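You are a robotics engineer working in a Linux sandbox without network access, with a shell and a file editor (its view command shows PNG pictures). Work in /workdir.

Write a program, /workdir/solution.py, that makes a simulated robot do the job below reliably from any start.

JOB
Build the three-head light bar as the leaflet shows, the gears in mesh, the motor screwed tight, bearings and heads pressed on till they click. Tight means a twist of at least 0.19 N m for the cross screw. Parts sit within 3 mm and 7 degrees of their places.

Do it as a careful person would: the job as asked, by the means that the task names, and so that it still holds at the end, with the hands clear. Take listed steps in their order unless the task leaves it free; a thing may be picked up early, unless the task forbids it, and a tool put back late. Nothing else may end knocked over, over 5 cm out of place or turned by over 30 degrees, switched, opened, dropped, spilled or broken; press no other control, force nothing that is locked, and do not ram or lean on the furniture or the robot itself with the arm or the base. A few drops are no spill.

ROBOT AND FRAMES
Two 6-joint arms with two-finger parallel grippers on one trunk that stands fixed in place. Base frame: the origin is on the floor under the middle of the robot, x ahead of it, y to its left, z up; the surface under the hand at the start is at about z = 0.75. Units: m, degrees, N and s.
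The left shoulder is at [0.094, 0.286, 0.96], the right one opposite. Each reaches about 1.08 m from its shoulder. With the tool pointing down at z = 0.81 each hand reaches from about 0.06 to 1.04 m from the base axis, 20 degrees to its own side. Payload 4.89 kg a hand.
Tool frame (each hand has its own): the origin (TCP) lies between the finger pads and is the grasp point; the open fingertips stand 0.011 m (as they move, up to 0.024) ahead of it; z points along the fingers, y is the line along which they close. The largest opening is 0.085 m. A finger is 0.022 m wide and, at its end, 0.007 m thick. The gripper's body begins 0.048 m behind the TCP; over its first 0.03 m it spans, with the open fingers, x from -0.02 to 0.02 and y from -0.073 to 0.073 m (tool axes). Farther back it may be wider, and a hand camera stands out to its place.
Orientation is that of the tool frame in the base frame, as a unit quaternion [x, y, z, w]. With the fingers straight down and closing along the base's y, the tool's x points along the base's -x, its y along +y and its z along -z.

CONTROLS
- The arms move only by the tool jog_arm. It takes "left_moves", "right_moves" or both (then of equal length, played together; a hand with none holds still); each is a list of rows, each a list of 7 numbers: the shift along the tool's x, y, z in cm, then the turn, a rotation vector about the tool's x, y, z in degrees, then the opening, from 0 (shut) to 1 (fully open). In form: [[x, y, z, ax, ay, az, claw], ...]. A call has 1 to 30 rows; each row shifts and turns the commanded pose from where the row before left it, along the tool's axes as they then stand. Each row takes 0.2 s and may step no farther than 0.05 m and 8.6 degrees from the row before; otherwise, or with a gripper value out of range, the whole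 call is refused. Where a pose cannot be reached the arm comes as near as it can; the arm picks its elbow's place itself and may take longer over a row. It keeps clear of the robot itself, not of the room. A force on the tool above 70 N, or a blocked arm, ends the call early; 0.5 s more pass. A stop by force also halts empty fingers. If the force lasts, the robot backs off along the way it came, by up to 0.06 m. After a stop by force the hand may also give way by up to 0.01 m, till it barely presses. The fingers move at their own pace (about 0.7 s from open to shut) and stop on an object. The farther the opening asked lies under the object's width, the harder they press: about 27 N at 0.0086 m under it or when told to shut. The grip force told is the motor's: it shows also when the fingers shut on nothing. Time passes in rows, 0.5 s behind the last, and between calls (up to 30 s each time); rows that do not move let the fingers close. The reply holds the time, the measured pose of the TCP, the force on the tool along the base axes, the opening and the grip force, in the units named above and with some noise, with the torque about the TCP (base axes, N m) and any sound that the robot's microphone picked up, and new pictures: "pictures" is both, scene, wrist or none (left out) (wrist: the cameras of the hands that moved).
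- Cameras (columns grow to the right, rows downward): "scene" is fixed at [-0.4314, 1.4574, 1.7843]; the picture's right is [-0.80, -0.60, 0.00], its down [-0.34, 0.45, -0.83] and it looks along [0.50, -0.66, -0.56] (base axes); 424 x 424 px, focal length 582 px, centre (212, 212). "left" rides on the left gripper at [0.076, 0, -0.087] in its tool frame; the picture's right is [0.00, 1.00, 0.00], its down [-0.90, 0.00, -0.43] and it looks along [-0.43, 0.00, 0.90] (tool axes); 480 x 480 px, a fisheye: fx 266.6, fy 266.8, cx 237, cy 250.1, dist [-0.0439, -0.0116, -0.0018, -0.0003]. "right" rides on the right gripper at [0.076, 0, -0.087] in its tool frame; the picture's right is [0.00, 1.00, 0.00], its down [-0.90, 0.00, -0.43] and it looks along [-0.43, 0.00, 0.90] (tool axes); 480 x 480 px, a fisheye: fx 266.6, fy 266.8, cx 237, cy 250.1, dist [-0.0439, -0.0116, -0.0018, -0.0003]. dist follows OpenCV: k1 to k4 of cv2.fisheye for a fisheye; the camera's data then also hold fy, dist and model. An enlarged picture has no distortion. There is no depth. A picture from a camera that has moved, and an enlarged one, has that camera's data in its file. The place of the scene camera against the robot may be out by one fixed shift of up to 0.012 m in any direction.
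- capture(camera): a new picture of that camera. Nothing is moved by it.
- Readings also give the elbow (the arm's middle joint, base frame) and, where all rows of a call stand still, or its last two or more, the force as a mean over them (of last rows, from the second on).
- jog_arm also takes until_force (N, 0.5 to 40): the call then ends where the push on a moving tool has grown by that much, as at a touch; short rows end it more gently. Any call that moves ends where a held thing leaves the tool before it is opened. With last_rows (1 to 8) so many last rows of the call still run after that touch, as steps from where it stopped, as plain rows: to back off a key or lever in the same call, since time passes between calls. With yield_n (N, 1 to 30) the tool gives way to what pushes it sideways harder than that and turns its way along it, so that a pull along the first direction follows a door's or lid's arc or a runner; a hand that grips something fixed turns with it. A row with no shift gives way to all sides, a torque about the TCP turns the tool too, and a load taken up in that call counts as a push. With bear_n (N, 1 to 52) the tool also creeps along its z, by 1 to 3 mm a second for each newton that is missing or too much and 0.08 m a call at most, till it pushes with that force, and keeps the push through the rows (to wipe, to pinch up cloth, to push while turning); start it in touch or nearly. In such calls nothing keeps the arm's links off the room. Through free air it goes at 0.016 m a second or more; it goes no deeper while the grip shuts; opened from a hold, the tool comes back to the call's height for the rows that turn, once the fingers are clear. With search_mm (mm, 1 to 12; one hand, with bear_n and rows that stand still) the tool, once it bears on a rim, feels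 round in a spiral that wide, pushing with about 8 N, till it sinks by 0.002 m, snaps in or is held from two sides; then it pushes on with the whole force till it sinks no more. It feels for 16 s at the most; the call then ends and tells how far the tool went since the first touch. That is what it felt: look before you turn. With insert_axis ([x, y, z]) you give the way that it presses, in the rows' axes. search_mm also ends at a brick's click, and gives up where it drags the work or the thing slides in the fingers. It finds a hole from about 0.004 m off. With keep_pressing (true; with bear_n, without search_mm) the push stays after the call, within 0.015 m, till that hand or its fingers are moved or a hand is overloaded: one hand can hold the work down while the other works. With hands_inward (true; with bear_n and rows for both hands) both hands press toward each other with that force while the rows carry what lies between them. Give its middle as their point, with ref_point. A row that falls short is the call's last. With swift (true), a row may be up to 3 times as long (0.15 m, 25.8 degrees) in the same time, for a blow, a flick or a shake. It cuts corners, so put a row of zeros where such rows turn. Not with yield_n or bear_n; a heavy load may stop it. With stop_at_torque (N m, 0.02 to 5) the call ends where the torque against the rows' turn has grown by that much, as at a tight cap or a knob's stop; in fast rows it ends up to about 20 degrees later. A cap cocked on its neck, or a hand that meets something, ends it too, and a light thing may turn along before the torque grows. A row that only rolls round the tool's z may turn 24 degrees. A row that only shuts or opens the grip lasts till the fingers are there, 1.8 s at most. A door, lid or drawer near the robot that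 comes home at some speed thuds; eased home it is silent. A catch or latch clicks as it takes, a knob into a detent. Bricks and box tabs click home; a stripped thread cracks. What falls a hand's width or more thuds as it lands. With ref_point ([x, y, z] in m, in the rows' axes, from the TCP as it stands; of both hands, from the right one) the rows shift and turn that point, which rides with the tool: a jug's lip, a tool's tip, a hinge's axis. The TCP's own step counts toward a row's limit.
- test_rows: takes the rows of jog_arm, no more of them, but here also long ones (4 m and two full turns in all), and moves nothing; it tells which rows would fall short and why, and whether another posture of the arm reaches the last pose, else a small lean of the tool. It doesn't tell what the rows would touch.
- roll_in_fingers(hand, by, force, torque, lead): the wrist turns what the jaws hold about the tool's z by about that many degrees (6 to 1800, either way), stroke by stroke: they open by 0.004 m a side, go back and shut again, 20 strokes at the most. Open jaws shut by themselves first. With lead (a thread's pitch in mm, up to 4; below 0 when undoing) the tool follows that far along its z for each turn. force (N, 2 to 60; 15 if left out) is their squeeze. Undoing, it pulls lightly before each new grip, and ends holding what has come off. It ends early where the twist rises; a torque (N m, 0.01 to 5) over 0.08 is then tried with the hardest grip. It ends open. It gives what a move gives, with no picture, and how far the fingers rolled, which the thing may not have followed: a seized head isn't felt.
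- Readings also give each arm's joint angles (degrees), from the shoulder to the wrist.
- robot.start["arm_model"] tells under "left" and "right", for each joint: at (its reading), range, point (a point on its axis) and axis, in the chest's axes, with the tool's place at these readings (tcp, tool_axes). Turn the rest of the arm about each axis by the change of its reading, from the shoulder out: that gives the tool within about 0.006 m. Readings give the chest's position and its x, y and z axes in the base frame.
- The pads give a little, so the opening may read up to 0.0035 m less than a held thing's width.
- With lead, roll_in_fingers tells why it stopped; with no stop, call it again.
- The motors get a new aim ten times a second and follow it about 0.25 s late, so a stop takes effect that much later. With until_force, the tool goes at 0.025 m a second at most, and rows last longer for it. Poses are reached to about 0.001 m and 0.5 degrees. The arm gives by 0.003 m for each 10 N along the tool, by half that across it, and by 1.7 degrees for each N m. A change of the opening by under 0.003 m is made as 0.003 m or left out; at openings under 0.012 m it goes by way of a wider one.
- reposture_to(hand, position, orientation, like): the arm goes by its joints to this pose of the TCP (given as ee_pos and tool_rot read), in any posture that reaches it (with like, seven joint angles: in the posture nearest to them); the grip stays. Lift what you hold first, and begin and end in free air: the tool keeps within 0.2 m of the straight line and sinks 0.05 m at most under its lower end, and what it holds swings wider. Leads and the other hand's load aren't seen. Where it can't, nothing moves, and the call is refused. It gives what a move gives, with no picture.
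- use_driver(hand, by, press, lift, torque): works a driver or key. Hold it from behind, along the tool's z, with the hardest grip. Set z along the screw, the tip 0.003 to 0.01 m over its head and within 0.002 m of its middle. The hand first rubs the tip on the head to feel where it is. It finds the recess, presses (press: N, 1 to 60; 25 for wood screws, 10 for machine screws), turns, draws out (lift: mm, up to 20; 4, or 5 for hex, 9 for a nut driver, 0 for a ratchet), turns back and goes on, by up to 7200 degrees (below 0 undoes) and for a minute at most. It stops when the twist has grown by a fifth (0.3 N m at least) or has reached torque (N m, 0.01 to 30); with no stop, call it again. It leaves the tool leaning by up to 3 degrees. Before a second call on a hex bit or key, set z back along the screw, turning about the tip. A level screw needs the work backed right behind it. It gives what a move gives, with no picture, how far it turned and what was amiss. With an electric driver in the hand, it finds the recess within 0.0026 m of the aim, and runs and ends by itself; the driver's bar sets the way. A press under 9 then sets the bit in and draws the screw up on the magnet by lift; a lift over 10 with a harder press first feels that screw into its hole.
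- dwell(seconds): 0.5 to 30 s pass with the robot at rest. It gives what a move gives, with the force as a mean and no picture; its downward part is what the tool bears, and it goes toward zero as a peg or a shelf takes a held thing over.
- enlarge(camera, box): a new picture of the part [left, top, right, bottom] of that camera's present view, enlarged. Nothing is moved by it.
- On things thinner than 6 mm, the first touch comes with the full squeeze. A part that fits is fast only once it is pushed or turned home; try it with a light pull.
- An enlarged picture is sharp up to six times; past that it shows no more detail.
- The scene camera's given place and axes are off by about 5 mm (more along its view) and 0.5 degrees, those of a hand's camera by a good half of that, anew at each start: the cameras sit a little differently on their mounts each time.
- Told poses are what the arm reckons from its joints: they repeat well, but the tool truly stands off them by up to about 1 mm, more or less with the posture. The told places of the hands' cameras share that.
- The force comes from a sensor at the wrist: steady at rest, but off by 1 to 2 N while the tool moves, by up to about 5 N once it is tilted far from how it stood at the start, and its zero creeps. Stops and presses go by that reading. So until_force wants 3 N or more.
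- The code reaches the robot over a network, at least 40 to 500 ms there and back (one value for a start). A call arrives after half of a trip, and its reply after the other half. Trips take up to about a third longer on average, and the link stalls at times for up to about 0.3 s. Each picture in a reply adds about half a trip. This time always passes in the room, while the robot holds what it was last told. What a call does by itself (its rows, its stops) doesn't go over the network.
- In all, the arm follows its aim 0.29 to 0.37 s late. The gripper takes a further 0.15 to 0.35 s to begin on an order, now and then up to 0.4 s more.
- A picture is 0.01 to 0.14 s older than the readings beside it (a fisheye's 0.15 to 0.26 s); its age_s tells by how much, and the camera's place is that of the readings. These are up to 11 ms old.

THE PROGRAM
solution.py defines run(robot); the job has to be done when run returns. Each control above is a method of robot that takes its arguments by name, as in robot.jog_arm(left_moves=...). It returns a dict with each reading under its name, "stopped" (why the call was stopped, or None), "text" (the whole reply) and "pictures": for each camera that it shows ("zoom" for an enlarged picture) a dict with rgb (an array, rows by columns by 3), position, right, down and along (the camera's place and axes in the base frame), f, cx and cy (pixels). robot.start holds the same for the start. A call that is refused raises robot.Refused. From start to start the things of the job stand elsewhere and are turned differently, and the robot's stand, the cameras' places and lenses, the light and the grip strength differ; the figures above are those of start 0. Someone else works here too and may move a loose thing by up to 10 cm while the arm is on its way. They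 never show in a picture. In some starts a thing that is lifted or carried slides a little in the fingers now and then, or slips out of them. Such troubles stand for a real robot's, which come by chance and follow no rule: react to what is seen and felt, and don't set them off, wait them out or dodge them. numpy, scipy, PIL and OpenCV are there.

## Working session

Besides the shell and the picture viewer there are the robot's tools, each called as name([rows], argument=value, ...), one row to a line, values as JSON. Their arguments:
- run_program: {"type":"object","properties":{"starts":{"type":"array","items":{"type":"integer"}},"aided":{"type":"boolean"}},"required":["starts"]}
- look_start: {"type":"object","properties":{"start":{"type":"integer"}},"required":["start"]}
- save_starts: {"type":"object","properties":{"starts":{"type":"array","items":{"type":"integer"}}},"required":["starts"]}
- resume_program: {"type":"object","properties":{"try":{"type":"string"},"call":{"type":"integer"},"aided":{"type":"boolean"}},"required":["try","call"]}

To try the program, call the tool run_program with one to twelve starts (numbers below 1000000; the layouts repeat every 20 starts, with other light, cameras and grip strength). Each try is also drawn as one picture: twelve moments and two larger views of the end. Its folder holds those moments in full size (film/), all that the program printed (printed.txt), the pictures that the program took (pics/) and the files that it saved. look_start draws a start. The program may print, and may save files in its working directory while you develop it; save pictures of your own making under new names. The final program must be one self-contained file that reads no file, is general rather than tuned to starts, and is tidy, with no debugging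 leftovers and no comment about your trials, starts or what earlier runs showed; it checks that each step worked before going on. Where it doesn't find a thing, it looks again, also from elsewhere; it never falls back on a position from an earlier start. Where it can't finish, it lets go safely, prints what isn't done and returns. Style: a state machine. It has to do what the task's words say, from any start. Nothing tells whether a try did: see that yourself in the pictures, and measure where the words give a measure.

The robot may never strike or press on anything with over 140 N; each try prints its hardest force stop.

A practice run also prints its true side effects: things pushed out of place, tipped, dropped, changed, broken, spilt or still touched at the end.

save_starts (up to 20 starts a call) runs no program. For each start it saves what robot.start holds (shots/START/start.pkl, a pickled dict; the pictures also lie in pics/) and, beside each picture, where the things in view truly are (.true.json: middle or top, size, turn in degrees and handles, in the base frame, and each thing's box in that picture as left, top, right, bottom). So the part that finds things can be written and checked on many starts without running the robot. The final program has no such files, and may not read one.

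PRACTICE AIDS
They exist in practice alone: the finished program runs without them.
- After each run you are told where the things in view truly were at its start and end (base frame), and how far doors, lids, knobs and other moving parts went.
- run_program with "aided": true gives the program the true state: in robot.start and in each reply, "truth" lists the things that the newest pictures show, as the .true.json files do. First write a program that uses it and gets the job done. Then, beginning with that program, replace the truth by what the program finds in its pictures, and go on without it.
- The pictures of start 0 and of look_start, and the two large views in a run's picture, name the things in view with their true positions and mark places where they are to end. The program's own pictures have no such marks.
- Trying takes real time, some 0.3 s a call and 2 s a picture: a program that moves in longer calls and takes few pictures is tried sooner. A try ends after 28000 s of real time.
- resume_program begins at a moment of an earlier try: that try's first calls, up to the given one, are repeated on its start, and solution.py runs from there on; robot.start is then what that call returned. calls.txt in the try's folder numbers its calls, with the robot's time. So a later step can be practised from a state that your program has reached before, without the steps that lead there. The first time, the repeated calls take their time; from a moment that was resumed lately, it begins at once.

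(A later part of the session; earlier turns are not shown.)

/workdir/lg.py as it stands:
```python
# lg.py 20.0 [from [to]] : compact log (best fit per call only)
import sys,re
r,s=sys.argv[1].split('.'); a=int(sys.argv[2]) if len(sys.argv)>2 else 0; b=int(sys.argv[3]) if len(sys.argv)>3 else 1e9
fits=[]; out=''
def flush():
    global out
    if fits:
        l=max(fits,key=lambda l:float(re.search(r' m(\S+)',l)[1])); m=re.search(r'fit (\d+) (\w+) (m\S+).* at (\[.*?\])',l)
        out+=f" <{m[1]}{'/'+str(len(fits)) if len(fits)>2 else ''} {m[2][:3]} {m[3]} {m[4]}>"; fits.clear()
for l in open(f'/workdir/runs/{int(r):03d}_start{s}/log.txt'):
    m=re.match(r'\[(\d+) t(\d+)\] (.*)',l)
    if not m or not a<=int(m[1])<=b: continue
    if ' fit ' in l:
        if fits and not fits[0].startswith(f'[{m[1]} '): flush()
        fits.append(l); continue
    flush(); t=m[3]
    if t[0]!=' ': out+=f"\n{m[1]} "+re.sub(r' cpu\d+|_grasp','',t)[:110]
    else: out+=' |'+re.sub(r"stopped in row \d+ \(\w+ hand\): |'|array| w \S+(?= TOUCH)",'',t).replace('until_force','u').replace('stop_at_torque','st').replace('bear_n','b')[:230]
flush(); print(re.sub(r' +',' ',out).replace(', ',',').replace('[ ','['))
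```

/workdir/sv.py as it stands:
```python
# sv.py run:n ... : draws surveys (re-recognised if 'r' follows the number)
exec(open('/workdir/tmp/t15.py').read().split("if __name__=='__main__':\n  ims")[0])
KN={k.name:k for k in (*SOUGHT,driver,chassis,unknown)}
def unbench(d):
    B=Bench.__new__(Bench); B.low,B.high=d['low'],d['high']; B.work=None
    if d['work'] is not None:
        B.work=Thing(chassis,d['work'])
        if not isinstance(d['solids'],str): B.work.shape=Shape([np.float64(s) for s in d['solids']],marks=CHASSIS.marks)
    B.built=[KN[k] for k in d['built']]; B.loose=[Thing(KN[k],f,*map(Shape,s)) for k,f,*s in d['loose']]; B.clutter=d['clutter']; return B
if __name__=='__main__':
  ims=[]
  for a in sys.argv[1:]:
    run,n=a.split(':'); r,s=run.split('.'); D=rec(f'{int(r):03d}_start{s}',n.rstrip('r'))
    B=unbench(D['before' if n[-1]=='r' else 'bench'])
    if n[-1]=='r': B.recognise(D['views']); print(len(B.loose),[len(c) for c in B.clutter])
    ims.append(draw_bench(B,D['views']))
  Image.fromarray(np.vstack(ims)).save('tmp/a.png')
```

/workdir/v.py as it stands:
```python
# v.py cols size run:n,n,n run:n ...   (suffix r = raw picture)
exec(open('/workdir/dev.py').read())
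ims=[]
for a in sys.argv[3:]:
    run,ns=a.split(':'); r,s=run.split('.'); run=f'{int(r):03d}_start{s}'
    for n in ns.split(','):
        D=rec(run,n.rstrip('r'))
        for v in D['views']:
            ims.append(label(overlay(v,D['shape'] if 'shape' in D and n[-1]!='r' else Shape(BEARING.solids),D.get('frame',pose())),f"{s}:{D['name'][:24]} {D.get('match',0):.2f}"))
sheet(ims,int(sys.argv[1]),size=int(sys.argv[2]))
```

run_program(starts=[35,36,37,38,39,40,41,42,43,44,0,5], aided=true)

```text
start 35: the program ran to its end; ended at 1585 s after 683 calls; force stops 0; side effects: none; picture: runs/024_start35/film.png
truly, at the start (base frame, m): short bar chassis middle [0.395, 0.06, 0.783], turned -90.0 degrees; geared spindle middle [0.738, 0.307, 0.785], turned -154.0 degrees; geared spindle middle [0.3, 0.461, 0.785], turned 9.0 degrees; geared spindle middle [0.643, 0.311, 0.785], turned 162.0 degrees; idler gear middle [0.236, 0.187, 0.76], turned 175.0 degrees; motor sleeve middle [0.276, 0.043, 0.763], turned 139.0 degrees; end block middle [0.558, 0.178, 0.768], turned 147.0 degrees; idler gear middle [0.291, 0.109, 0.76], turned -90.0 degrees; motor sleeve middle [0.245, -0.026, 0.763], turned 155.0 degrees; end block middle [0.378, -0.203, 0.768], turned -78.0 degrees; drive motor middle [0.27, 0.34, 0.772], turned 32.0 degrees; ball bearing middle [0.423, 0.379, 0.756], turned 46.0 degrees; beam head middle [0.262, -0.236, 0.77], turned 55.0 degrees; ball bearing middle [0.424, 0.464, 0.756], turned -115.0 degrees; beam head middle [0.413, -0.334, 0.77], turned 5.0 degrees; ball bearing middle [0.299, 0.207, 0.756], turned -4.0 degrees
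truly, at the end (base frame, m): short bar chassis middle [0.395, 0.06, 0.783], turned -90.0 degrees; geared spindle middle [0.395, 0.042, 0.82], turned -156.0 degrees; geared spindle middle [0.395, -0.062, 0.82], turned 74.0 degrees; geared spindle middle [0.395, 0.145, 0.82], turned 106.0 degrees; idler gear middle [0.395, 0.093, 0.805], turned -150.0 degrees; motor sleeve middle [0.432, 0.19, 0.796], turned 138.0 degrees; end block middle [0.394, 0.233, 0.776], turned 90.0 degrees; idler gear middle [0.395, -0.01, 0.805], turned -109.0 degrees; motor sleeve middle [0.357, 0.189, 0.796], turned 96.0 degrees; end block middle [0.395, -0.114, 0.776], turned -90.0 degrees; drive motor middle [0.394, 0.189, 0.817], turned -91.0 degrees; beam head middle [0.395, -0.062, 0.865], turned 56.0 degrees; beam head middle [0.395, 0.145, 0.865], turned 35.0 degrees; beam head middle [0.395, 0.042, 0.865], turned 120.0 degrees; cross screw middle [0.431, 0.189, 0.809], turned 172.0 degrees; cross screw middle [0.357, 0.189, 0.809], turned 159.0 degrees
[683 t1584 end_review] Not done: end block 1, end block 2

start 36: the program ran to its end; ended at 1415 s after 675 calls; force stops 0; side effects: none; picture: runs/024_start36/film.png
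truly, at the start (base frame, m): short bar chassis middle [0.445, 0.15, 0.783], turned -90.0 degrees; geared spindle middle [0.589, 0.615, 0.785], turned 160.0 degrees; geared spindle middle [0.68, 0.504, 0.785], turned 103.0 degrees; geared spindle middle [0.56, 0.378, 0.791], turned -40.0 degrees; idler gear middle [0.32, 0.071, 0.76], turned 170.0 degrees; motor sleeve middle [0.296, 0.13, 0.763], turned -52.0 degrees; end block middle [0.581, 0.219, 0.768], turned 158.0 degrees; idler gear middle [0.315, 0.237, 0.76], turned -10.0 degrees; motor sleeve middle [0.381, 0.382, 0.763], turned 162.0 degrees; end block middle [0.635, 0.093, 0.768], turned -125.0 degrees; drive motor middle [0.283, 0.423, 0.772], turned 170.0 degrees; ball bearing middle [0.432, 0.466, 0.756], turned 137.0 degrees; beam head middle [0.39, -0.217, 0.77], turned -161.0 degrees; ball bearing middle [0.661, 0.193, 0.756], turned 20.0 degrees; beam head middle [0.305, -0.18, 0.77], turned 111.0 degrees; ball bearing middle [0.645, 0.4, 0.756], turned 170.0 degrees
truly, at the end (base frame, m): short bar chassis middle [0.445, 0.15, 0.783], turned -90.0 degrees; geared spindle middle [0.445, 0.235, 0.82], turned 172.0 degrees; geared spindle middle [0.445, 0.029, 0.82], turned 106.0 degrees; geared spindle middle [0.445, 0.132, 0.82], turned -58.0 degrees; idler gear middle [0.445, 0.08, 0.805], turned 170.0 degrees; motor sleeve middle [0.408, 0.279, 0.796], turned -140.0 degrees; end block middle [0.446, -0.024, 0.776], turned 90.0 degrees; idler gear middle [0.445, 0.183, 0.805], turned 70.0 degrees; motor sleeve middle [0.482, 0.28, 0.796], turned 162.0 degrees; end block middle [0.445, 0.324, 0.776], turned -90.0 degrees; drive motor middle [0.445, 0.279, 0.817], turned 90.0 degrees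; beam head middle [0.445, 0.029, 0.865], turned -161.0 degrees; beam head middle [0.445, 0.132, 0.865], turned 111.0 degrees; beam head middle [0.445, 0.236, 0.865], turned -96.0 degrees; cross screw middle [0.482, 0.279, 0.809], turned 21.0 degrees; cross screw middle [0.408, 0.28, 0.809], turned 120.0 degrees
[675 t1415 end_review] The light bar is built.

start 37: the program ran to its end; ended at 1669 s after 732 calls; force stops 0; side effects: none; picture: runs/024_start37/film.png
truly, at the start (base frame, m): short bar chassis middle [0.432, 0.214, 0.783], turned -95.0 degrees; geared spindle middle [0.345, 0.683, 0.785], turned -177.0 degrees; geared spindle middle [0.66, 0.505, 0.785], turned -171.0 degrees; geared spindle middle [0.56, 0.428, 0.791], turned -40.0 degrees; idler gear middle [0.313, 0.271, 0.76], turned 94.0 degrees; motor sleeve middle [0.3, -0.072, 0.763], turned -11.0 degrees; end block middle [0.533, 0.26, 0.768], turned -5.0 degrees; idler gear middle [0.413, -0.067, 0.76], turned -95.0 degrees; motor sleeve middle [0.323, 0.374, 0.763], turned 14.0 degrees; end block middle [0.64, 0.264, 0.768], turned 167.0 degrees; drive motor middle [0.309, 0.459, 0.772], turned -97.0 degrees; ball bearing middle [0.622, 0.624, 0.756], turned 147.0 degrees; beam head middle [0.557, 0.161, 0.77], turned 4.0 degrees; ball bearing middle [0.341, 0.529, 0.756], turned -117.0 degrees; beam head middle [0.365, -0.173, 0.77], turned 164.0 degrees; ball bearing middle [0.431, 0.55, 0.756], turned -96.0 degrees
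truly, at the end (base frame, m): short bar chassis middle [0.433, 0.213, 0.783], turned -95.0 degrees; geared spindle middle [0.44, 0.298, 0.82], turned -177.0 degrees; geared spindle middle [0.422, 0.093, 0.82], turned -177.0 degrees; geared spindle middle [0.431, 0.195, 0.82], turned -30.0 degrees; idler gear middle [0.427, 0.144, 0.805], turned 85.0 degrees; motor sleeve middle [0.407, 0.345, 0.796], turned -85.0 degrees; end block middle [0.417, 0.041, 0.776], turned 85.0 degrees; idler gear middle [0.436, 0.247, 0.805], turned -16.0 degrees; motor sleeve middle [0.481, 0.339, 0.796], turned 17.0 degrees; end block middle [0.448, 0.386, 0.776], turned 85.0 degrees; drive motor middle [0.444, 0.342, 0.817], turned 84.0 degrees; beam head middle [0.44, 0.298, 0.865], turned -131.0 degrees; beam head middle [0.422, 0.093, 0.865], turned 169.0 degrees; beam head middle [0.431, 0.195, 0.865], turned 21.0 degrees; cross screw middle [0.407, 0.346, 0.809], turned -87.0 degrees; cross screw middle [0.481, 0.339, 0.809], turned -132.0 degrees
[291 t631 motor1_fetch] fetch: something has been moved near the motor
[732 t1668 end_review] The light bar is built.

start 38: the program ran to its end; ended at 1532 s after 719 calls; force stops 0; side effects: none; picture: runs/024_start38/film.png
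truly, at the start (base frame, m): short bar chassis middle [0.488, 0.122, 0.783], turned -90.0 degrees; geared spindle middle [0.506, 0.372, 0.785], turned 175.0 degrees; geared spindle middle [0.601, 0.453, 0.791], turned -57.0 degrees; geared spindle middle [0.697, 0.281, 0.785], turned 12.0 degrees; idler gear middle [0.386, 0.342, 0.76], turned 105.0 degrees; motor sleeve middle [0.383, 0.423, 0.763], turned -26.0 degrees; end block middle [0.582, 0.259, 0.768], turned 168.0 degrees; idler gear middle [0.347, 0.075, 0.76], turned -55.0 degrees; motor sleeve middle [0.576, 0.062, 0.763], turned 120.0 degrees; end block middle [0.424, -0.185, 0.768], turned 3.0 degrees; drive motor middle [0.579, 0.629, 0.772], turned 112.0 degrees; ball bearing middle [0.331, 0.271, 0.756], turned 136.0 degrees; beam head middle [0.698, -0.242, 0.77], turned 142.0 degrees; ball bearing middle [0.708, 0.538, 0.756], turned 80.0 degrees; beam head middle [0.7, 0.134, 0.77], turned -107.0 degrees; ball bearing middle [0.416, 0.495, 0.756], turned 140.0 degrees
truly, at the end (base frame, m): short bar chassis middle [0.489, 0.122, 0.783], turned -90.0 degrees; geared spindle middle [0.489, 0.001, 0.82], turned 172.0 degrees; geared spindle middle [0.489, 0.104, 0.82], turned -74.0 degrees; geared spindle middle [0.488, 0.207, 0.82], turned 25.0 degrees; idler gear middle [0.489, 0.053, 0.805], turned 110.0 degrees; motor sleeve middle [0.525, 0.252, 0.796], turned -25.0 degrees; end block middle [0.489, 0.296, 0.776], turned 90.0 degrees; idler gear middle [0.489, 0.156, 0.805], turned -130.0 degrees; motor sleeve middle [0.451, 0.252, 0.796], turned -163.0 degrees; end block middle [0.489, -0.051, 0.776], turned 90.0 degrees; drive motor middle [0.488, 0.252, 0.817], turned 90.0 degrees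; beam head middle [0.489, 0.001, 0.865], turned -168.0 degrees; beam head middle [0.488, 0.208, 0.865], turned -77.0 degrees; beam head middle [0.489, 0.104, 0.865], turned -37.0 degrees; cross screw middle [0.525, 0.252, 0.809], turned -133.0 degrees; cross screw middle [0.451, 0.252, 0.809], turned -91.0 degrees
[115 t259 bearing3_align] align: the left arm stopped: stopped in row 6 (left hand): the held thing left the tool; the commanded pose is now the measured one
[571 t1236 screw2tight_tighten] tighten: the screw is not tight yet
[719 t1531 end_review] The light bar is built.

start 39: the program ran to its end; ended at 1574 s after 749 calls; force stops 0; side effects: none; picture: runs/024_start39/film.png
truly, at the start (base frame, m): short bar chassis middle [0.553, 0.015, 0.783], turned -88.0 degrees; geared spindle middle [0.624, 0.539, 0.785], turned -118.0 degrees; geared spindle middle [0.788, 0.358, 0.785], turned 44.0 degrees; geared spindle middle [0.562, 0.296, 0.785], turned 80.0 degrees; idler gear middle [0.467, 0.444, 0.76], turned -5.0 degrees; motor sleeve middle [0.372, -0.047, 0.763], turned -175.0 degrees; end block middle [0.685, 0.174, 0.768], turned 137.0 degrees; idler gear middle [0.438, 0.311, 0.76], turned -5.0 degrees; motor sleeve middle [0.633, -0.224, 0.763], turned -60.0 degrees; end block middle [0.713, 0.072, 0.768], turned -69.0 degrees; drive motor middle [0.395, 0.176, 0.772], turned -163.0 degrees; ball bearing middle [0.409, 0.401, 0.756], turned -7.0 degrees; beam head middle [0.609, -0.285, 0.77], turned -179.0 degrees; ball bearing middle [0.539, 0.4, 0.756], turned -109.0 degrees; beam head middle [0.721, -0.064, 0.77], turned -69.0 degrees; ball bearing middle [0.804, 0.272, 0.756], turned -22.0 degrees
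truly, at the end (base frame, m): short bar chassis middle [0.553, 0.015, 0.783], turned -88.0 degrees; geared spindle middle [0.554, -0.003, 0.82], turned -104.0 degrees; geared spindle middle [0.557, -0.106, 0.82], turned 43.0 degrees; geared spindle middle [0.551, 0.1, 0.82], turned 75.0 degrees; idler gear middle [0.556, -0.055, 0.805], turned -8.0 degrees; motor sleeve middle [0.512, 0.143, 0.796], turned 98.0 degrees; end block middle [0.548, 0.189, 0.776], turned 92.0 degrees; idler gear middle [0.552, 0.049, 0.805], turned -89.0 degrees; motor sleeve middle [0.586, 0.146, 0.796], turned -58.0 degrees; end block middle [0.559, -0.158, 0.776], turned -89.0 degrees; drive motor middle [0.549, 0.144, 0.817], turned 91.0 degrees; beam head middle [0.557, -0.106, 0.865], turned -137.0 degrees; beam head middle [0.551, 0.1, 0.865], turned -117.0 degrees; beam head middle [0.554, -0.003, 0.865], turned -52.0 degrees; cross screw middle [0.586, 0.146, 0.809], turned 16.0 degrees; cross screw middle [0.512, 0.143, 0.809], turned -30.0 degrees
[279 t559 motor1_align] align: the left arm stopped: stopped in row 9 (left hand): the held thing left the tool; the commanded pose is now the measured one
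[661 t1397 endblock1_fetch] fetch: the left arm stopped: stopped in row 3 (left hand): the held thing left the tool; the commanded pose is now the measured one
[749 t1574 end_review] The light bar is built.

start 40: the program ran to its end; ended at 1406 s after 650 calls; force stops 0; side effects: none; picture: runs/024_start40/film.png
truly, at the start (base frame, m): short bar chassis middle [0.563, 0.255, 0.783], turned -89.0 degrees; geared spindle middle [0.81, 0.548, 0.785], turned 124.0 degrees; geared spindle middle [0.439, 0.401, 0.785], turned 64.0 degrees; geared spindle middle [0.42, 0.533, 0.785], turned -135.0 degrees; idler gear middle [0.707, 0.381, 0.76], turned -46.0 degrees; motor sleeve middle [0.444, 0.2, 0.763], turned 49.0 degrees; end block middle [0.718, 0.29, 0.768], turned -57.0 degrees; idler gear middle [0.747, 0.138, 0.76], turned -29.0 degrees; motor sleeve middle [0.758, 0.065, 0.763], turned -44.0 degrees; end block middle [0.67, 0.175, 0.768], turned 2.0 degrees; drive motor middle [0.465, 0.729, 0.772], turned -157.0 degrees; ball bearing middle [0.498, 0.58, 0.756], turned -11.0 degrees; beam head middle [0.422, -0.107, 0.77], turned 120.0 degrees; ball bearing middle [0.735, 0.533, 0.756], turned -36.0 degrees; beam head middle [0.549, -0.04, 0.77], turned -2.0 degrees; ball bearing middle [0.642, 0.726, 0.756], turned -75.0 degrees
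truly, at the end (base frame, m): short bar chassis middle [0.564, 0.255, 0.783], turned -89.0 degrees; geared spindle middle [0.563, 0.341, 0.82], turned 124.0 degrees; geared spindle middle [0.564, 0.238, 0.82], turned 58.0 degrees; geared spindle middle [0.565, 0.134, 0.82], turned -122.0 degrees; idler gear middle [0.564, 0.289, 0.805], turned 31.0 degrees; motor sleeve middle [0.599, 0.385, 0.796], turned 49.0 degrees; end block middle [0.562, 0.429, 0.776], turned -89.0 degrees; idler gear middle [0.564, 0.185, 0.805], turned -29.0 degrees; motor sleeve middle [0.525, 0.384, 0.796], turned -125.0 degrees; end block middle [0.565, 0.082, 0.776], turned 91.0 degrees; drive motor middle [0.562, 0.385, 0.817], turned 90.0 degrees; beam head middle [0.565, 0.134, 0.865], turned 120.0 degrees; beam head middle [0.563, 0.341, 0.865], turned -132.0 degrees; beam head middle [0.564, 0.238, 0.865], turned -26.0 degrees; cross screw middle [0.599, 0.385, 0.809], turned 93.0 degrees; cross screw middle [0.525, 0.384, 0.809], turned -11.0 degrees
[650 t1405 end_review] The light bar is built.

start 41: the program ran to its end; ended at 2310 s after 1023 calls; force stops 0; side effects: none; picture: runs/024_start41/film.png
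truly, at the start (base frame, m): short bar chassis middle [0.445, 0.1, 0.783], turned -90.0 degrees; geared spindle middle [0.534, 0.497, 0.791], turned -98.0 degrees; geared spindle middle [0.524, 0.426, 0.791], turned -73.0 degrees; geared spindle middle [0.74, 0.409, 0.785], turned 68.0 degrees; idler gear middle [0.289, 0.144, 0.76], turned 30.0 degrees; motor sleeve middle [0.539, 0.012, 0.763], turned 73.0 degrees; end block middle [0.524, 0.181, 0.768], turned 4.0 degrees; idler gear middle [0.307, 0.026, 0.76], turned 34.0 degrees; motor sleeve middle [0.366, -0.234, 0.763], turned 19.0 degrees; end block middle [0.619, 0.189, 0.768], turned 155.0 degrees; drive motor middle [0.292, 0.293, 0.772], turned 36.0 degrees; ball bearing middle [0.628, 0.363, 0.756], turned 80.0 degrees; beam head middle [0.468, -0.146, 0.77], turned 99.0 degrees; ball bearing middle [0.312, 0.539, 0.756], turned -112.0 degrees; beam head middle [0.393, -0.361, 0.77], turned -147.0 degrees; ball bearing middle [0.296, 0.413, 0.756], turned -148.0 degrees
truly, at the end (base frame, m): short bar chassis middle [0.445, 0.1, 0.783], turned -90.0 degrees; geared spindle middle [0.445, 0.082, 0.82], turned -90.0 degrees; geared spindle middle [0.445, -0.021, 0.82], turned -73.0 degrees; geared spindle middle [0.445, 0.185, 0.82], turned 8.0 degrees; idler gear middle [0.445, 0.03, 0.805], turned 30.0 degrees; motor sleeve middle [0.482, 0.23, 0.796], turned 74.0 degrees; end block middle [0.524, 0.181, 0.768], turned 4.0 degrees; idler gear middle [0.445, 0.134, 0.805], turned 110.0 degrees; motor sleeve middle [0.408, 0.229, 0.796], turned -61.0 degrees; end block middle [0.445, 0.274, 0.776], turned 91.0 degrees; drive motor middle [0.445, 0.229, 0.817], turned -90.0 degrees; beam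 head middle [0.445, 0.185, 0.865], turned 109.0 degrees; beam head middle [0.445, 0.082, 0.865], turned -147.0 degrees; beam head middle [0.445, -0.021, 0.865], turned -135.0 degrees; cross screw middle [0.408, 0.23, 0.809], turned 52.0 degrees; cross screw middle [0.482, 0.23, 0.809], turned 84.0 degrees
[66 t178 bearing1_fetch] fetch: the fingers missed the bearing
[714 t1590 endblock2_choose] choose: the hands cannot get at the end block
[753 t1668 endblock2_choose] choose: the hands cannot get at the end block
[791 t1759 endblock2_choose] choose: the hands cannot get at the end block
[830 t1849 endblock2_choose] choose: the hands cannot get at the end block
[868 t1937 endblock2_choose] choose: the hands cannot get at the end block
[907 t2029 endblock2_choose] choose: the hands cannot get at the end block
[945 t2119 endblock2_choose] choose: the hands cannot get at the end block
[984 t2208 endblock2_choose] choose: the hands cannot get at the end block
[1022 t2296 endblock2_choose] choose: the hands cannot get at the end block
[1023 t2310 endblock2_survey] dev limit
[1023 t2310 endblock2_survey] Not done: end block 2

start 42: the program ran to its end; ended at 1371 s after 648 calls; force stops 0; side effects: none; picture: runs/024_start42/film.png
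truly, at the start (base frame, m): short bar chassis middle [0.545, 0.05, 0.783], turned -90.0 degrees; geared spindle middle [0.637, 0.541, 0.785], turned -17.0 degrees; geared spindle middle [0.709, 0.165, 0.785], turned -109.0 degrees; geared spindle middle [0.66, 0.278, 0.791], turned -40.0 degrees; idler gear middle [0.383, 0.291, 0.76], turned -158.0 degrees; motor sleeve middle [0.426, -0.272, 0.763], turned 173.0 degrees; end block middle [0.723, 0.046, 0.768], turned 95.0 degrees; idler gear middle [0.391, 0.106, 0.76], turned -62.0 degrees; motor sleeve middle [0.421, -0.212, 0.763], turned 148.0 degrees; end block middle [0.729, -0.045, 0.768], turned 161.0 degrees; drive motor middle [0.443, 0.391, 0.772], turned 86.0 degrees; ball bearing middle [0.737, 0.344, 0.756], turned 168.0 degrees; beam head middle [0.534, -0.214, 0.77], turned -125.0 degrees; ball bearing middle [0.461, 0.294, 0.756], turned -149.0 degrees; beam head middle [0.39, -0.462, 0.77], turned -151.0 degrees; ball bearing middle [0.447, 0.233, 0.756], turned -2.0 degrees
truly, at the end (base frame, m): short bar chassis middle [0.545, 0.05, 0.783], turned -90.0 degrees; geared spindle middle [0.546, 0.136, 0.82], turned -74.0 degrees; geared spindle middle [0.546, 0.032, 0.82], turned -106.0 degrees; geared spindle middle [0.545, -0.071, 0.82], turned -41.0 degrees; idler gear middle [0.545, -0.02, 0.805], turned 170.0 degrees; motor sleeve middle [0.508, 0.179, 0.796], turned 124.0 degrees; end block middle [0.545, -0.123, 0.776], turned 90.0 degrees; idler gear middle [0.546, 0.084, 0.805], turned -150.0 degrees; motor sleeve middle [0.582, 0.179, 0.796], turned 148.0 degrees; end block middle [0.545, 0.224, 0.776], turned 90.0 degrees; drive motor middle [0.545, 0.179, 0.817], turned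 -91.0 degrees; beam head middle [0.546, 0.136, 0.865], turned -125.0 degrees; beam head middle [0.545, -0.071, 0.865], turned -91.0 degrees; beam head middle [0.546, 0.032, 0.865], turned 98.0 degrees; cross screw middle [0.582, 0.18, 0.809], turned -135.0 degrees; cross screw middle [0.508, 0.18, 0.809], turned -46.0 degrees
[648 t1371 end_review] The light bar is built.

start 43: the program ran to its end; ended at 1424 s after 709 calls; force stops 0; side effects: none; picture: runs/024_start43/film.png
truly, at the start (base frame, m): short bar chassis middle [0.595, 0.01, 0.783], turned -89.0 degrees; geared spindle middle [0.785, 0.356, 0.785], turned 163.0 degrees; geared spindle middle [0.53, 0.519, 0.785], turned -3.0 degrees; geared spindle middle [0.67, 0.318, 0.791], turned -45.0 degrees; idler gear middle [0.54, 0.329, 0.76], turned 6.0 degrees; motor sleeve middle [0.479, 0.22, 0.763], turned 17.0 degrees; end block middle [0.753, -0.006, 0.768], turned -105.0 degrees; idler gear middle [0.404, 0.041, 0.76], turned 84.0 degrees; motor sleeve middle [0.424, 0.176, 0.763], turned 132.0 degrees; end block middle [0.729, -0.096, 0.768], turned 56.0 degrees; drive motor middle [0.752, 0.129, 0.772], turned -43.0 degrees; ball bearing middle [0.722, 0.05, 0.756], turned -172.0 degrees; beam head middle [0.492, 0.044, 0.77], turned -112.0 degrees; ball bearing middle [0.597, 0.404, 0.756], turned -131.0 degrees; beam head middle [0.65, -0.486, 0.77], turned 109.0 degrees; ball bearing middle [0.473, 0.408, 0.756], turned 73.0 degrees
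truly, at the end (base frame, m): short bar chassis middle [0.595, 0.01, 0.783], turned -89.0 degrees; geared spindle middle [0.596, -0.008, 0.82], turned 172.0 degrees; geared spindle middle [0.597, -0.112, 0.82], turned -7.0 degrees; geared spindle middle [0.594, 0.095, 0.82], turned -56.0 degrees; idler gear middle [0.597, -0.06, 0.805], turned -9.0 degrees; motor sleeve middle [0.63, 0.14, 0.796], turned 18.0 degrees; end block middle [0.592, 0.183, 0.776], turned -89.0 degrees; idler gear middle [0.595, 0.044, 0.805], turned 11.0 degrees; motor sleeve middle [0.556, 0.138, 0.796], turned 81.0 degrees; end block middle [0.598, -0.164, 0.776], turned -89.0 degrees; drive motor middle [0.593, 0.139, 0.817], turned -89.0 degrees; beam head middle [0.594, 0.095, 0.865], turned -162.0 degrees; beam head middle [0.597, -0.112, 0.865], turned 110.0 degrees; beam head middle [0.596, -0.008, 0.865], turned -143.0 degrees; cross screw middle [0.63, 0.14, 0.809], turned 44.0 degrees; cross screw middle [0.556, 0.139, 0.809], turned -176.0 degrees
[268 t527 motor1_fetch] fetch: something has been moved near the motor
[709 t1424 end_review] The light bar is built.

start 44: the program ran to its end; ended at 1454 s after 667 calls; force stops 0; side effects: none; picture: runs/024_start44/film.png
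truly, at the start (base frame, m): short bar chassis middle [0.555, 0.183, 0.783], turned -89.0 degrees; geared spindle middle [0.376, 0.502, 0.785], turned -78.0 degrees; geared spindle middle [0.735, 0.672, 0.785], turned -2.0 degrees; geared spindle middle [0.822, 0.512, 0.785], turned -12.0 degrees; idler gear middle [0.423, 0.35, 0.76], turned 169.0 degrees; motor sleeve middle [0.659, 0.199, 0.763], turned 126.0 degrees; end block middle [0.71, 0.272, 0.768], turned -85.0 degrees; idler gear middle [0.366, 0.268, 0.76], turned -166.0 degrees; motor sleeve middle [0.364, 0.065, 0.763], turned 19.0 degrees; end block middle [0.734, 0.129, 0.768], turned 33.0 degrees; drive motor middle [0.485, 0.537, 0.772], turned -64.0 degrees; ball bearing middle [0.718, 0.354, 0.756], turned 104.0 degrees; beam head middle [0.444, 0.225, 0.77], turned 176.0 degrees; ball bearing middle [0.731, 0.483, 0.756], turned -62.0 degrees; beam head middle [0.507, -0.278, 0.77], turned -115.0 degrees; ball bearing middle [0.45, 0.415, 0.756], turned -50.0 degrees
truly, at the end (base frame, m): short bar chassis middle [0.555, 0.183, 0.783], turned -89.0 degrees; geared spindle middle [0.553, 0.269, 0.82], turned -72.0 degrees; geared spindle middle [0.555, 0.166, 0.82], turned -7.0 degrees; geared spindle middle [0.558, 0.062, 0.82], turned -7.0 degrees; idler gear middle [0.554, 0.217, 0.805], turned 91.0 degrees; motor sleeve middle [0.514, 0.312, 0.796], turned -153.0 degrees; end block middle [0.55, 0.357, 0.776], turned -88.0 degrees; idler gear middle [0.556, 0.114, 0.805], turned -168.0 degrees; motor sleeve middle [0.588, 0.313, 0.796], turned 20.0 degrees; end block middle [0.559, 0.01, 0.776], turned 91.0 degrees; drive motor middle [0.551, 0.313, 0.817], turned -89.0 degrees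; beam head middle [0.558, 0.062, 0.865], turned 178.0 degrees; beam head middle [0.553, 0.269, 0.865], turned 46.0 degrees; beam head middle [0.555, 0.166, 0.865], turned -96.0 degrees; cross screw middle [0.588, 0.314, 0.809], turned -96.0 degrees; cross screw middle [0.514, 0.312, 0.809], turned 24.0 degrees
[63 t173 bearing1_fetch] fetch: the fingers missed the bearing
[667 t1453 end_review] The light bar is built.

start 0: the program ran to its end; ended at 913 s after 388 calls; force stops 0; side effects: none; picture: runs/024_start0/film.png
truly, at the start (base frame, m): short bar chassis middle [0.563, 0.255, 0.783], turned -89.0 degrees; geared spindle middle [0.81, 0.548, 0.785], turned 124.0 degrees; geared spindle middle [0.439, 0.401, 0.785], turned 64.0 degrees; geared spindle middle [0.42, 0.533, 0.785], turned -135.0 degrees; idler gear middle [0.707, 0.381, 0.76], turned -46.0 degrees; motor sleeve middle [0.444, 0.2, 0.763], turned 49.0 degrees; end block middle [0.718, 0.29, 0.768], turned -57.0 degrees; idler gear middle [0.747, 0.138, 0.76], turned -29.0 degrees; motor sleeve middle [0.758, 0.065, 0.763], turned -44.0 degrees; end block middle [0.67, 0.175, 0.768], turned 2.0 degrees; drive motor middle [0.465, 0.729, 0.772], turned -157.0 degrees; ball bearing middle [0.498, 0.58, 0.756], turned -11.0 degrees; beam head middle [0.422, -0.107, 0.77], turned 120.0 degrees; ball bearing middle [0.735, 0.533, 0.756], turned -36.0 degrees; beam head middle [0.549, -0.04, 0.77], turned -2.0 degrees; ball bearing middle [0.642, 0.726, 0.756], turned -75.0 degrees
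truly, at the end (base frame, m): short bar chassis middle [0.564, 0.255, 0.783], turned -89.0 degrees; geared spindle middle [0.563, 0.237, 0.82], turned -155.0 degrees; geared spindle middle [0.562, 0.341, 0.82], turned -40.0 degrees; geared spindle middle [0.565, 0.134, 0.82], turned -138.0 degrees; idler gear middle [0.707, 0.381, 0.76], turned -46.0 degrees; motor sleeve middle [0.444, 0.2, 0.763], turned 49.0 degrees; end block middle [0.718, 0.29, 0.768], turned -57.0 degrees; idler gear middle [0.747, 0.138, 0.76], turned -29.0 degrees; motor sleeve middle [0.758, 0.065, 0.763], turned -44.0 degrees; end block middle [0.67, 0.175, 0.768], turned 2.0 degrees; drive motor middle [0.465, 0.729, 0.772], turned -157.0 degrees; ball bearing middle [0.565, 0.134, 0.789], turned 140.0 degrees; beam head middle [0.422, -0.107, 0.77], turned 120.0 degrees; ball bearing middle [0.564, 0.237, 0.789], turned -36.0 degrees; beam head middle [0.549, -0.04, 0.77], turned -2.0 degrees; beam head middle [0.619, -0.252, 0.77], turned -27.0 degrees
[117 t300 bearing1_align] align: the left arm stopped: stopped in row 11 (left hand): the held thing left the tool; the commanded pose is now the measured one
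[218 t513 bearing3_fetch] fetch: the bearing is not where it was
[388 t913 end_review] Not done: head 1, head 2, head 3, end block 1, end block 2

start 5: the program ran to its end; ended at 732 s after 328 calls; force stops 0; side effects: none; picture: runs/024_start5/film.png
truly, at the start (base frame, m): short bar chassis middle [0.484, 0.097, 0.783], turned -88.0 degrees; geared spindle middle [0.515, 0.379, 0.785], turned 112.0 degrees; geared spindle middle [0.377, 0.487, 0.785], turned 5.0 degrees; geared spindle middle [0.491, 0.504, 0.785], turned 26.0 degrees; idler gear middle [0.357, 0.268, 0.76], turned 22.0 degrees; motor sleeve middle [0.578, 0.054, 0.763], turned -115.0 degrees; end block middle [0.683, 0.195, 0.768], turned 69.0 degrees; idler gear middle [0.369, 0.158, 0.76], turned -78.0 degrees; motor sleeve middle [0.319, -0.023, 0.763], turned 97.0 degrees; end block middle [0.372, 0.053, 0.768], turned -8.0 degrees; drive motor middle [0.398, 0.387, 0.772], turned -2.0 degrees; ball bearing middle [0.694, 0.335, 0.756], turned 48.0 degrees; beam head middle [0.366, -0.19, 0.77], turned 14.0 degrees; ball bearing middle [0.59, -0.001, 0.756], turned -117.0 degrees; beam head middle [0.607, -0.319, 0.77], turned -52.0 degrees; ball bearing middle [0.702, 0.443, 0.756], turned 111.0 degrees
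truly, at the end (base frame, m): short bar chassis middle [0.484, 0.097, 0.783], turned -88.0 degrees; geared spindle middle [0.481, 0.182, 0.82], turned 60.0 degrees; geared spindle middle [0.485, 0.078, 0.82], turned -120.0 degrees; geared spindle middle [0.489, -0.025, 0.82], turned 27.0 degrees; idler gear middle [0.357, 0.268, 0.76], turned 22.0 degrees; motor sleeve middle [0.578, 0.054, 0.763], turned -115.0 degrees; end block middle [0.683, 0.195, 0.768], turned 69.0 degrees; idler gear middle [0.369, 0.158, 0.76], turned -78.0 degrees; motor sleeve middle [0.319, -0.023, 0.763], turned 97.0 degrees; end block middle [0.372, 0.053, 0.768], turned -8.0 degrees; drive motor middle [0.398, 0.387, 0.772], turned -2.0 degrees; beam head middle [0.366, -0.19, 0.77], turned 14.0 degrees; beam head middle [0.607, -0.319, 0.77], turned -52.0 degrees; ball bearing middle [0.481, 0.182, 0.789], turned 53.0 degrees; beam head middle [0.461, -0.218, 0.77], turned -63.0 degrees; cross screw middle [0.599, -0.074, 0.759], turned -41.0 degrees
[183 t402 spindle1_fetch] fetch: the spindle is not where it was
[242 t531 spindle2_fetch] fetch: the spindle is not where it was
[328 t732 end_review] Not done: head 1, head 2, head 3, end block 1, end block 2
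```

```bash
cd /workdir; python3 lg.py 24.41 | grep -A12 "end block 1" | cut -c1-240 | head -24; N=$(ls runs/024_start41/*endblock2_survey_survey.pkl | head -1 | xargs basename | cut -c1-3); python3 sv.py 24.41:$N; cp tmp/a.png tmp/b.png; grep -A8 REVIEW runs/024_start35/log.txt; N=$(ls runs/024_start35/*review_fit.pkl | tail -2 | xargs -n1 basename | cut -c1-3 | paste -sd,); python3 v.py 2 700 24.35:$N
```

```text
691 CHOOSE end block 1
691 FETCH end block 1 left final merit5.2 yaw65 tilt15 <222 BLO m0.89 [618.9 188.9 750.1]>
695 holes [106.6 92.36 103. 96.56] 0.999999999999996 | {u: 6} [634.3 222.1 791.3] F [1.5,0.3,0.3] w 0.032
701 ALIGN end block 1 <223 BLO m0.97 [-24.8 0.2 -49.3]> <225 wor m0.97 [445. 100.4 750. ]>
704 SEAT end block 1 | {u: 5} [481.5 274. 809. ] F [1.4,0.8,1.2] w 0.02 TOUCH
707 PRESS end block 1 | {u: 4} [481.6 274. 820.1] F [1.7,0.2,1.2] w 0.0115 TOUCH
713 CHECK end block 1 <226 BLO m0.90 [444.9 273.7 758.2]>
714 >> done: end block 1 
714 CHOOSE end block 2
714 >> choose: the hands cannot get at the end block
714 RECOVER end block 2
715 SURVEY end block 2 | bench 227 5 + 17 clutter [4569,2922] []
753 CHOOSE end block 2
753 >> choose: the hands cannot get at the end block
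753 RECOVER end block 2
754 SURVEY end block 2 | bench 228 5 + 17 clutter [4362,3369] []
791 CHOOSE end block 2
791 >> choose: the hands cannot get at the end block
791 RECOVER end block 2
792 SURVEY end block 2 | bench 229 5 + 17 clutter [4335,3075] []
[681 t1579] REVIEW  cpu76
[683 t1584]     fit 230 HEAD m0.56 d [0.37 0.97 0.08] r [-0.03  0.02 -0.  ] at [395.1 145.  844.8] inhand [   1.3   85.2 -265.4]
[683 t1584]     fit 231 HEAD m0.84 d [ 0.11  0.99 -0.01] r [-0.07  0.02 -0.  ] at [395.2  42.  844.7] inhand [   0.8  -17.8 -264.8]
[683 t1584]     fit 232 HEAD m0.67 d [ 0.27  0.8  -0.06] r [-0.05  0.01 -0.  ] at [395.7 -61.2 844.6] inhand [   0.7 -121.  -264.3]
[683 t1584]     fit 233 BLOCK m0.02 d [-0.07  0.01 -0.01] r [-0.   -0.    0.09] at [394.3 232.6 757.7] inhand [   1.8  172.2 -353. ]
[683 t1584]     fit 234 BLOCK m0.16 d [ 0.05  0.11 -0.01] r [-0.02  0.02  1.33] at [ 395.7 -114.3  757.7] inhand [   1.  -174.7 -350.9]
[683 t1584] >> Not done: end block 1, end block 2
```

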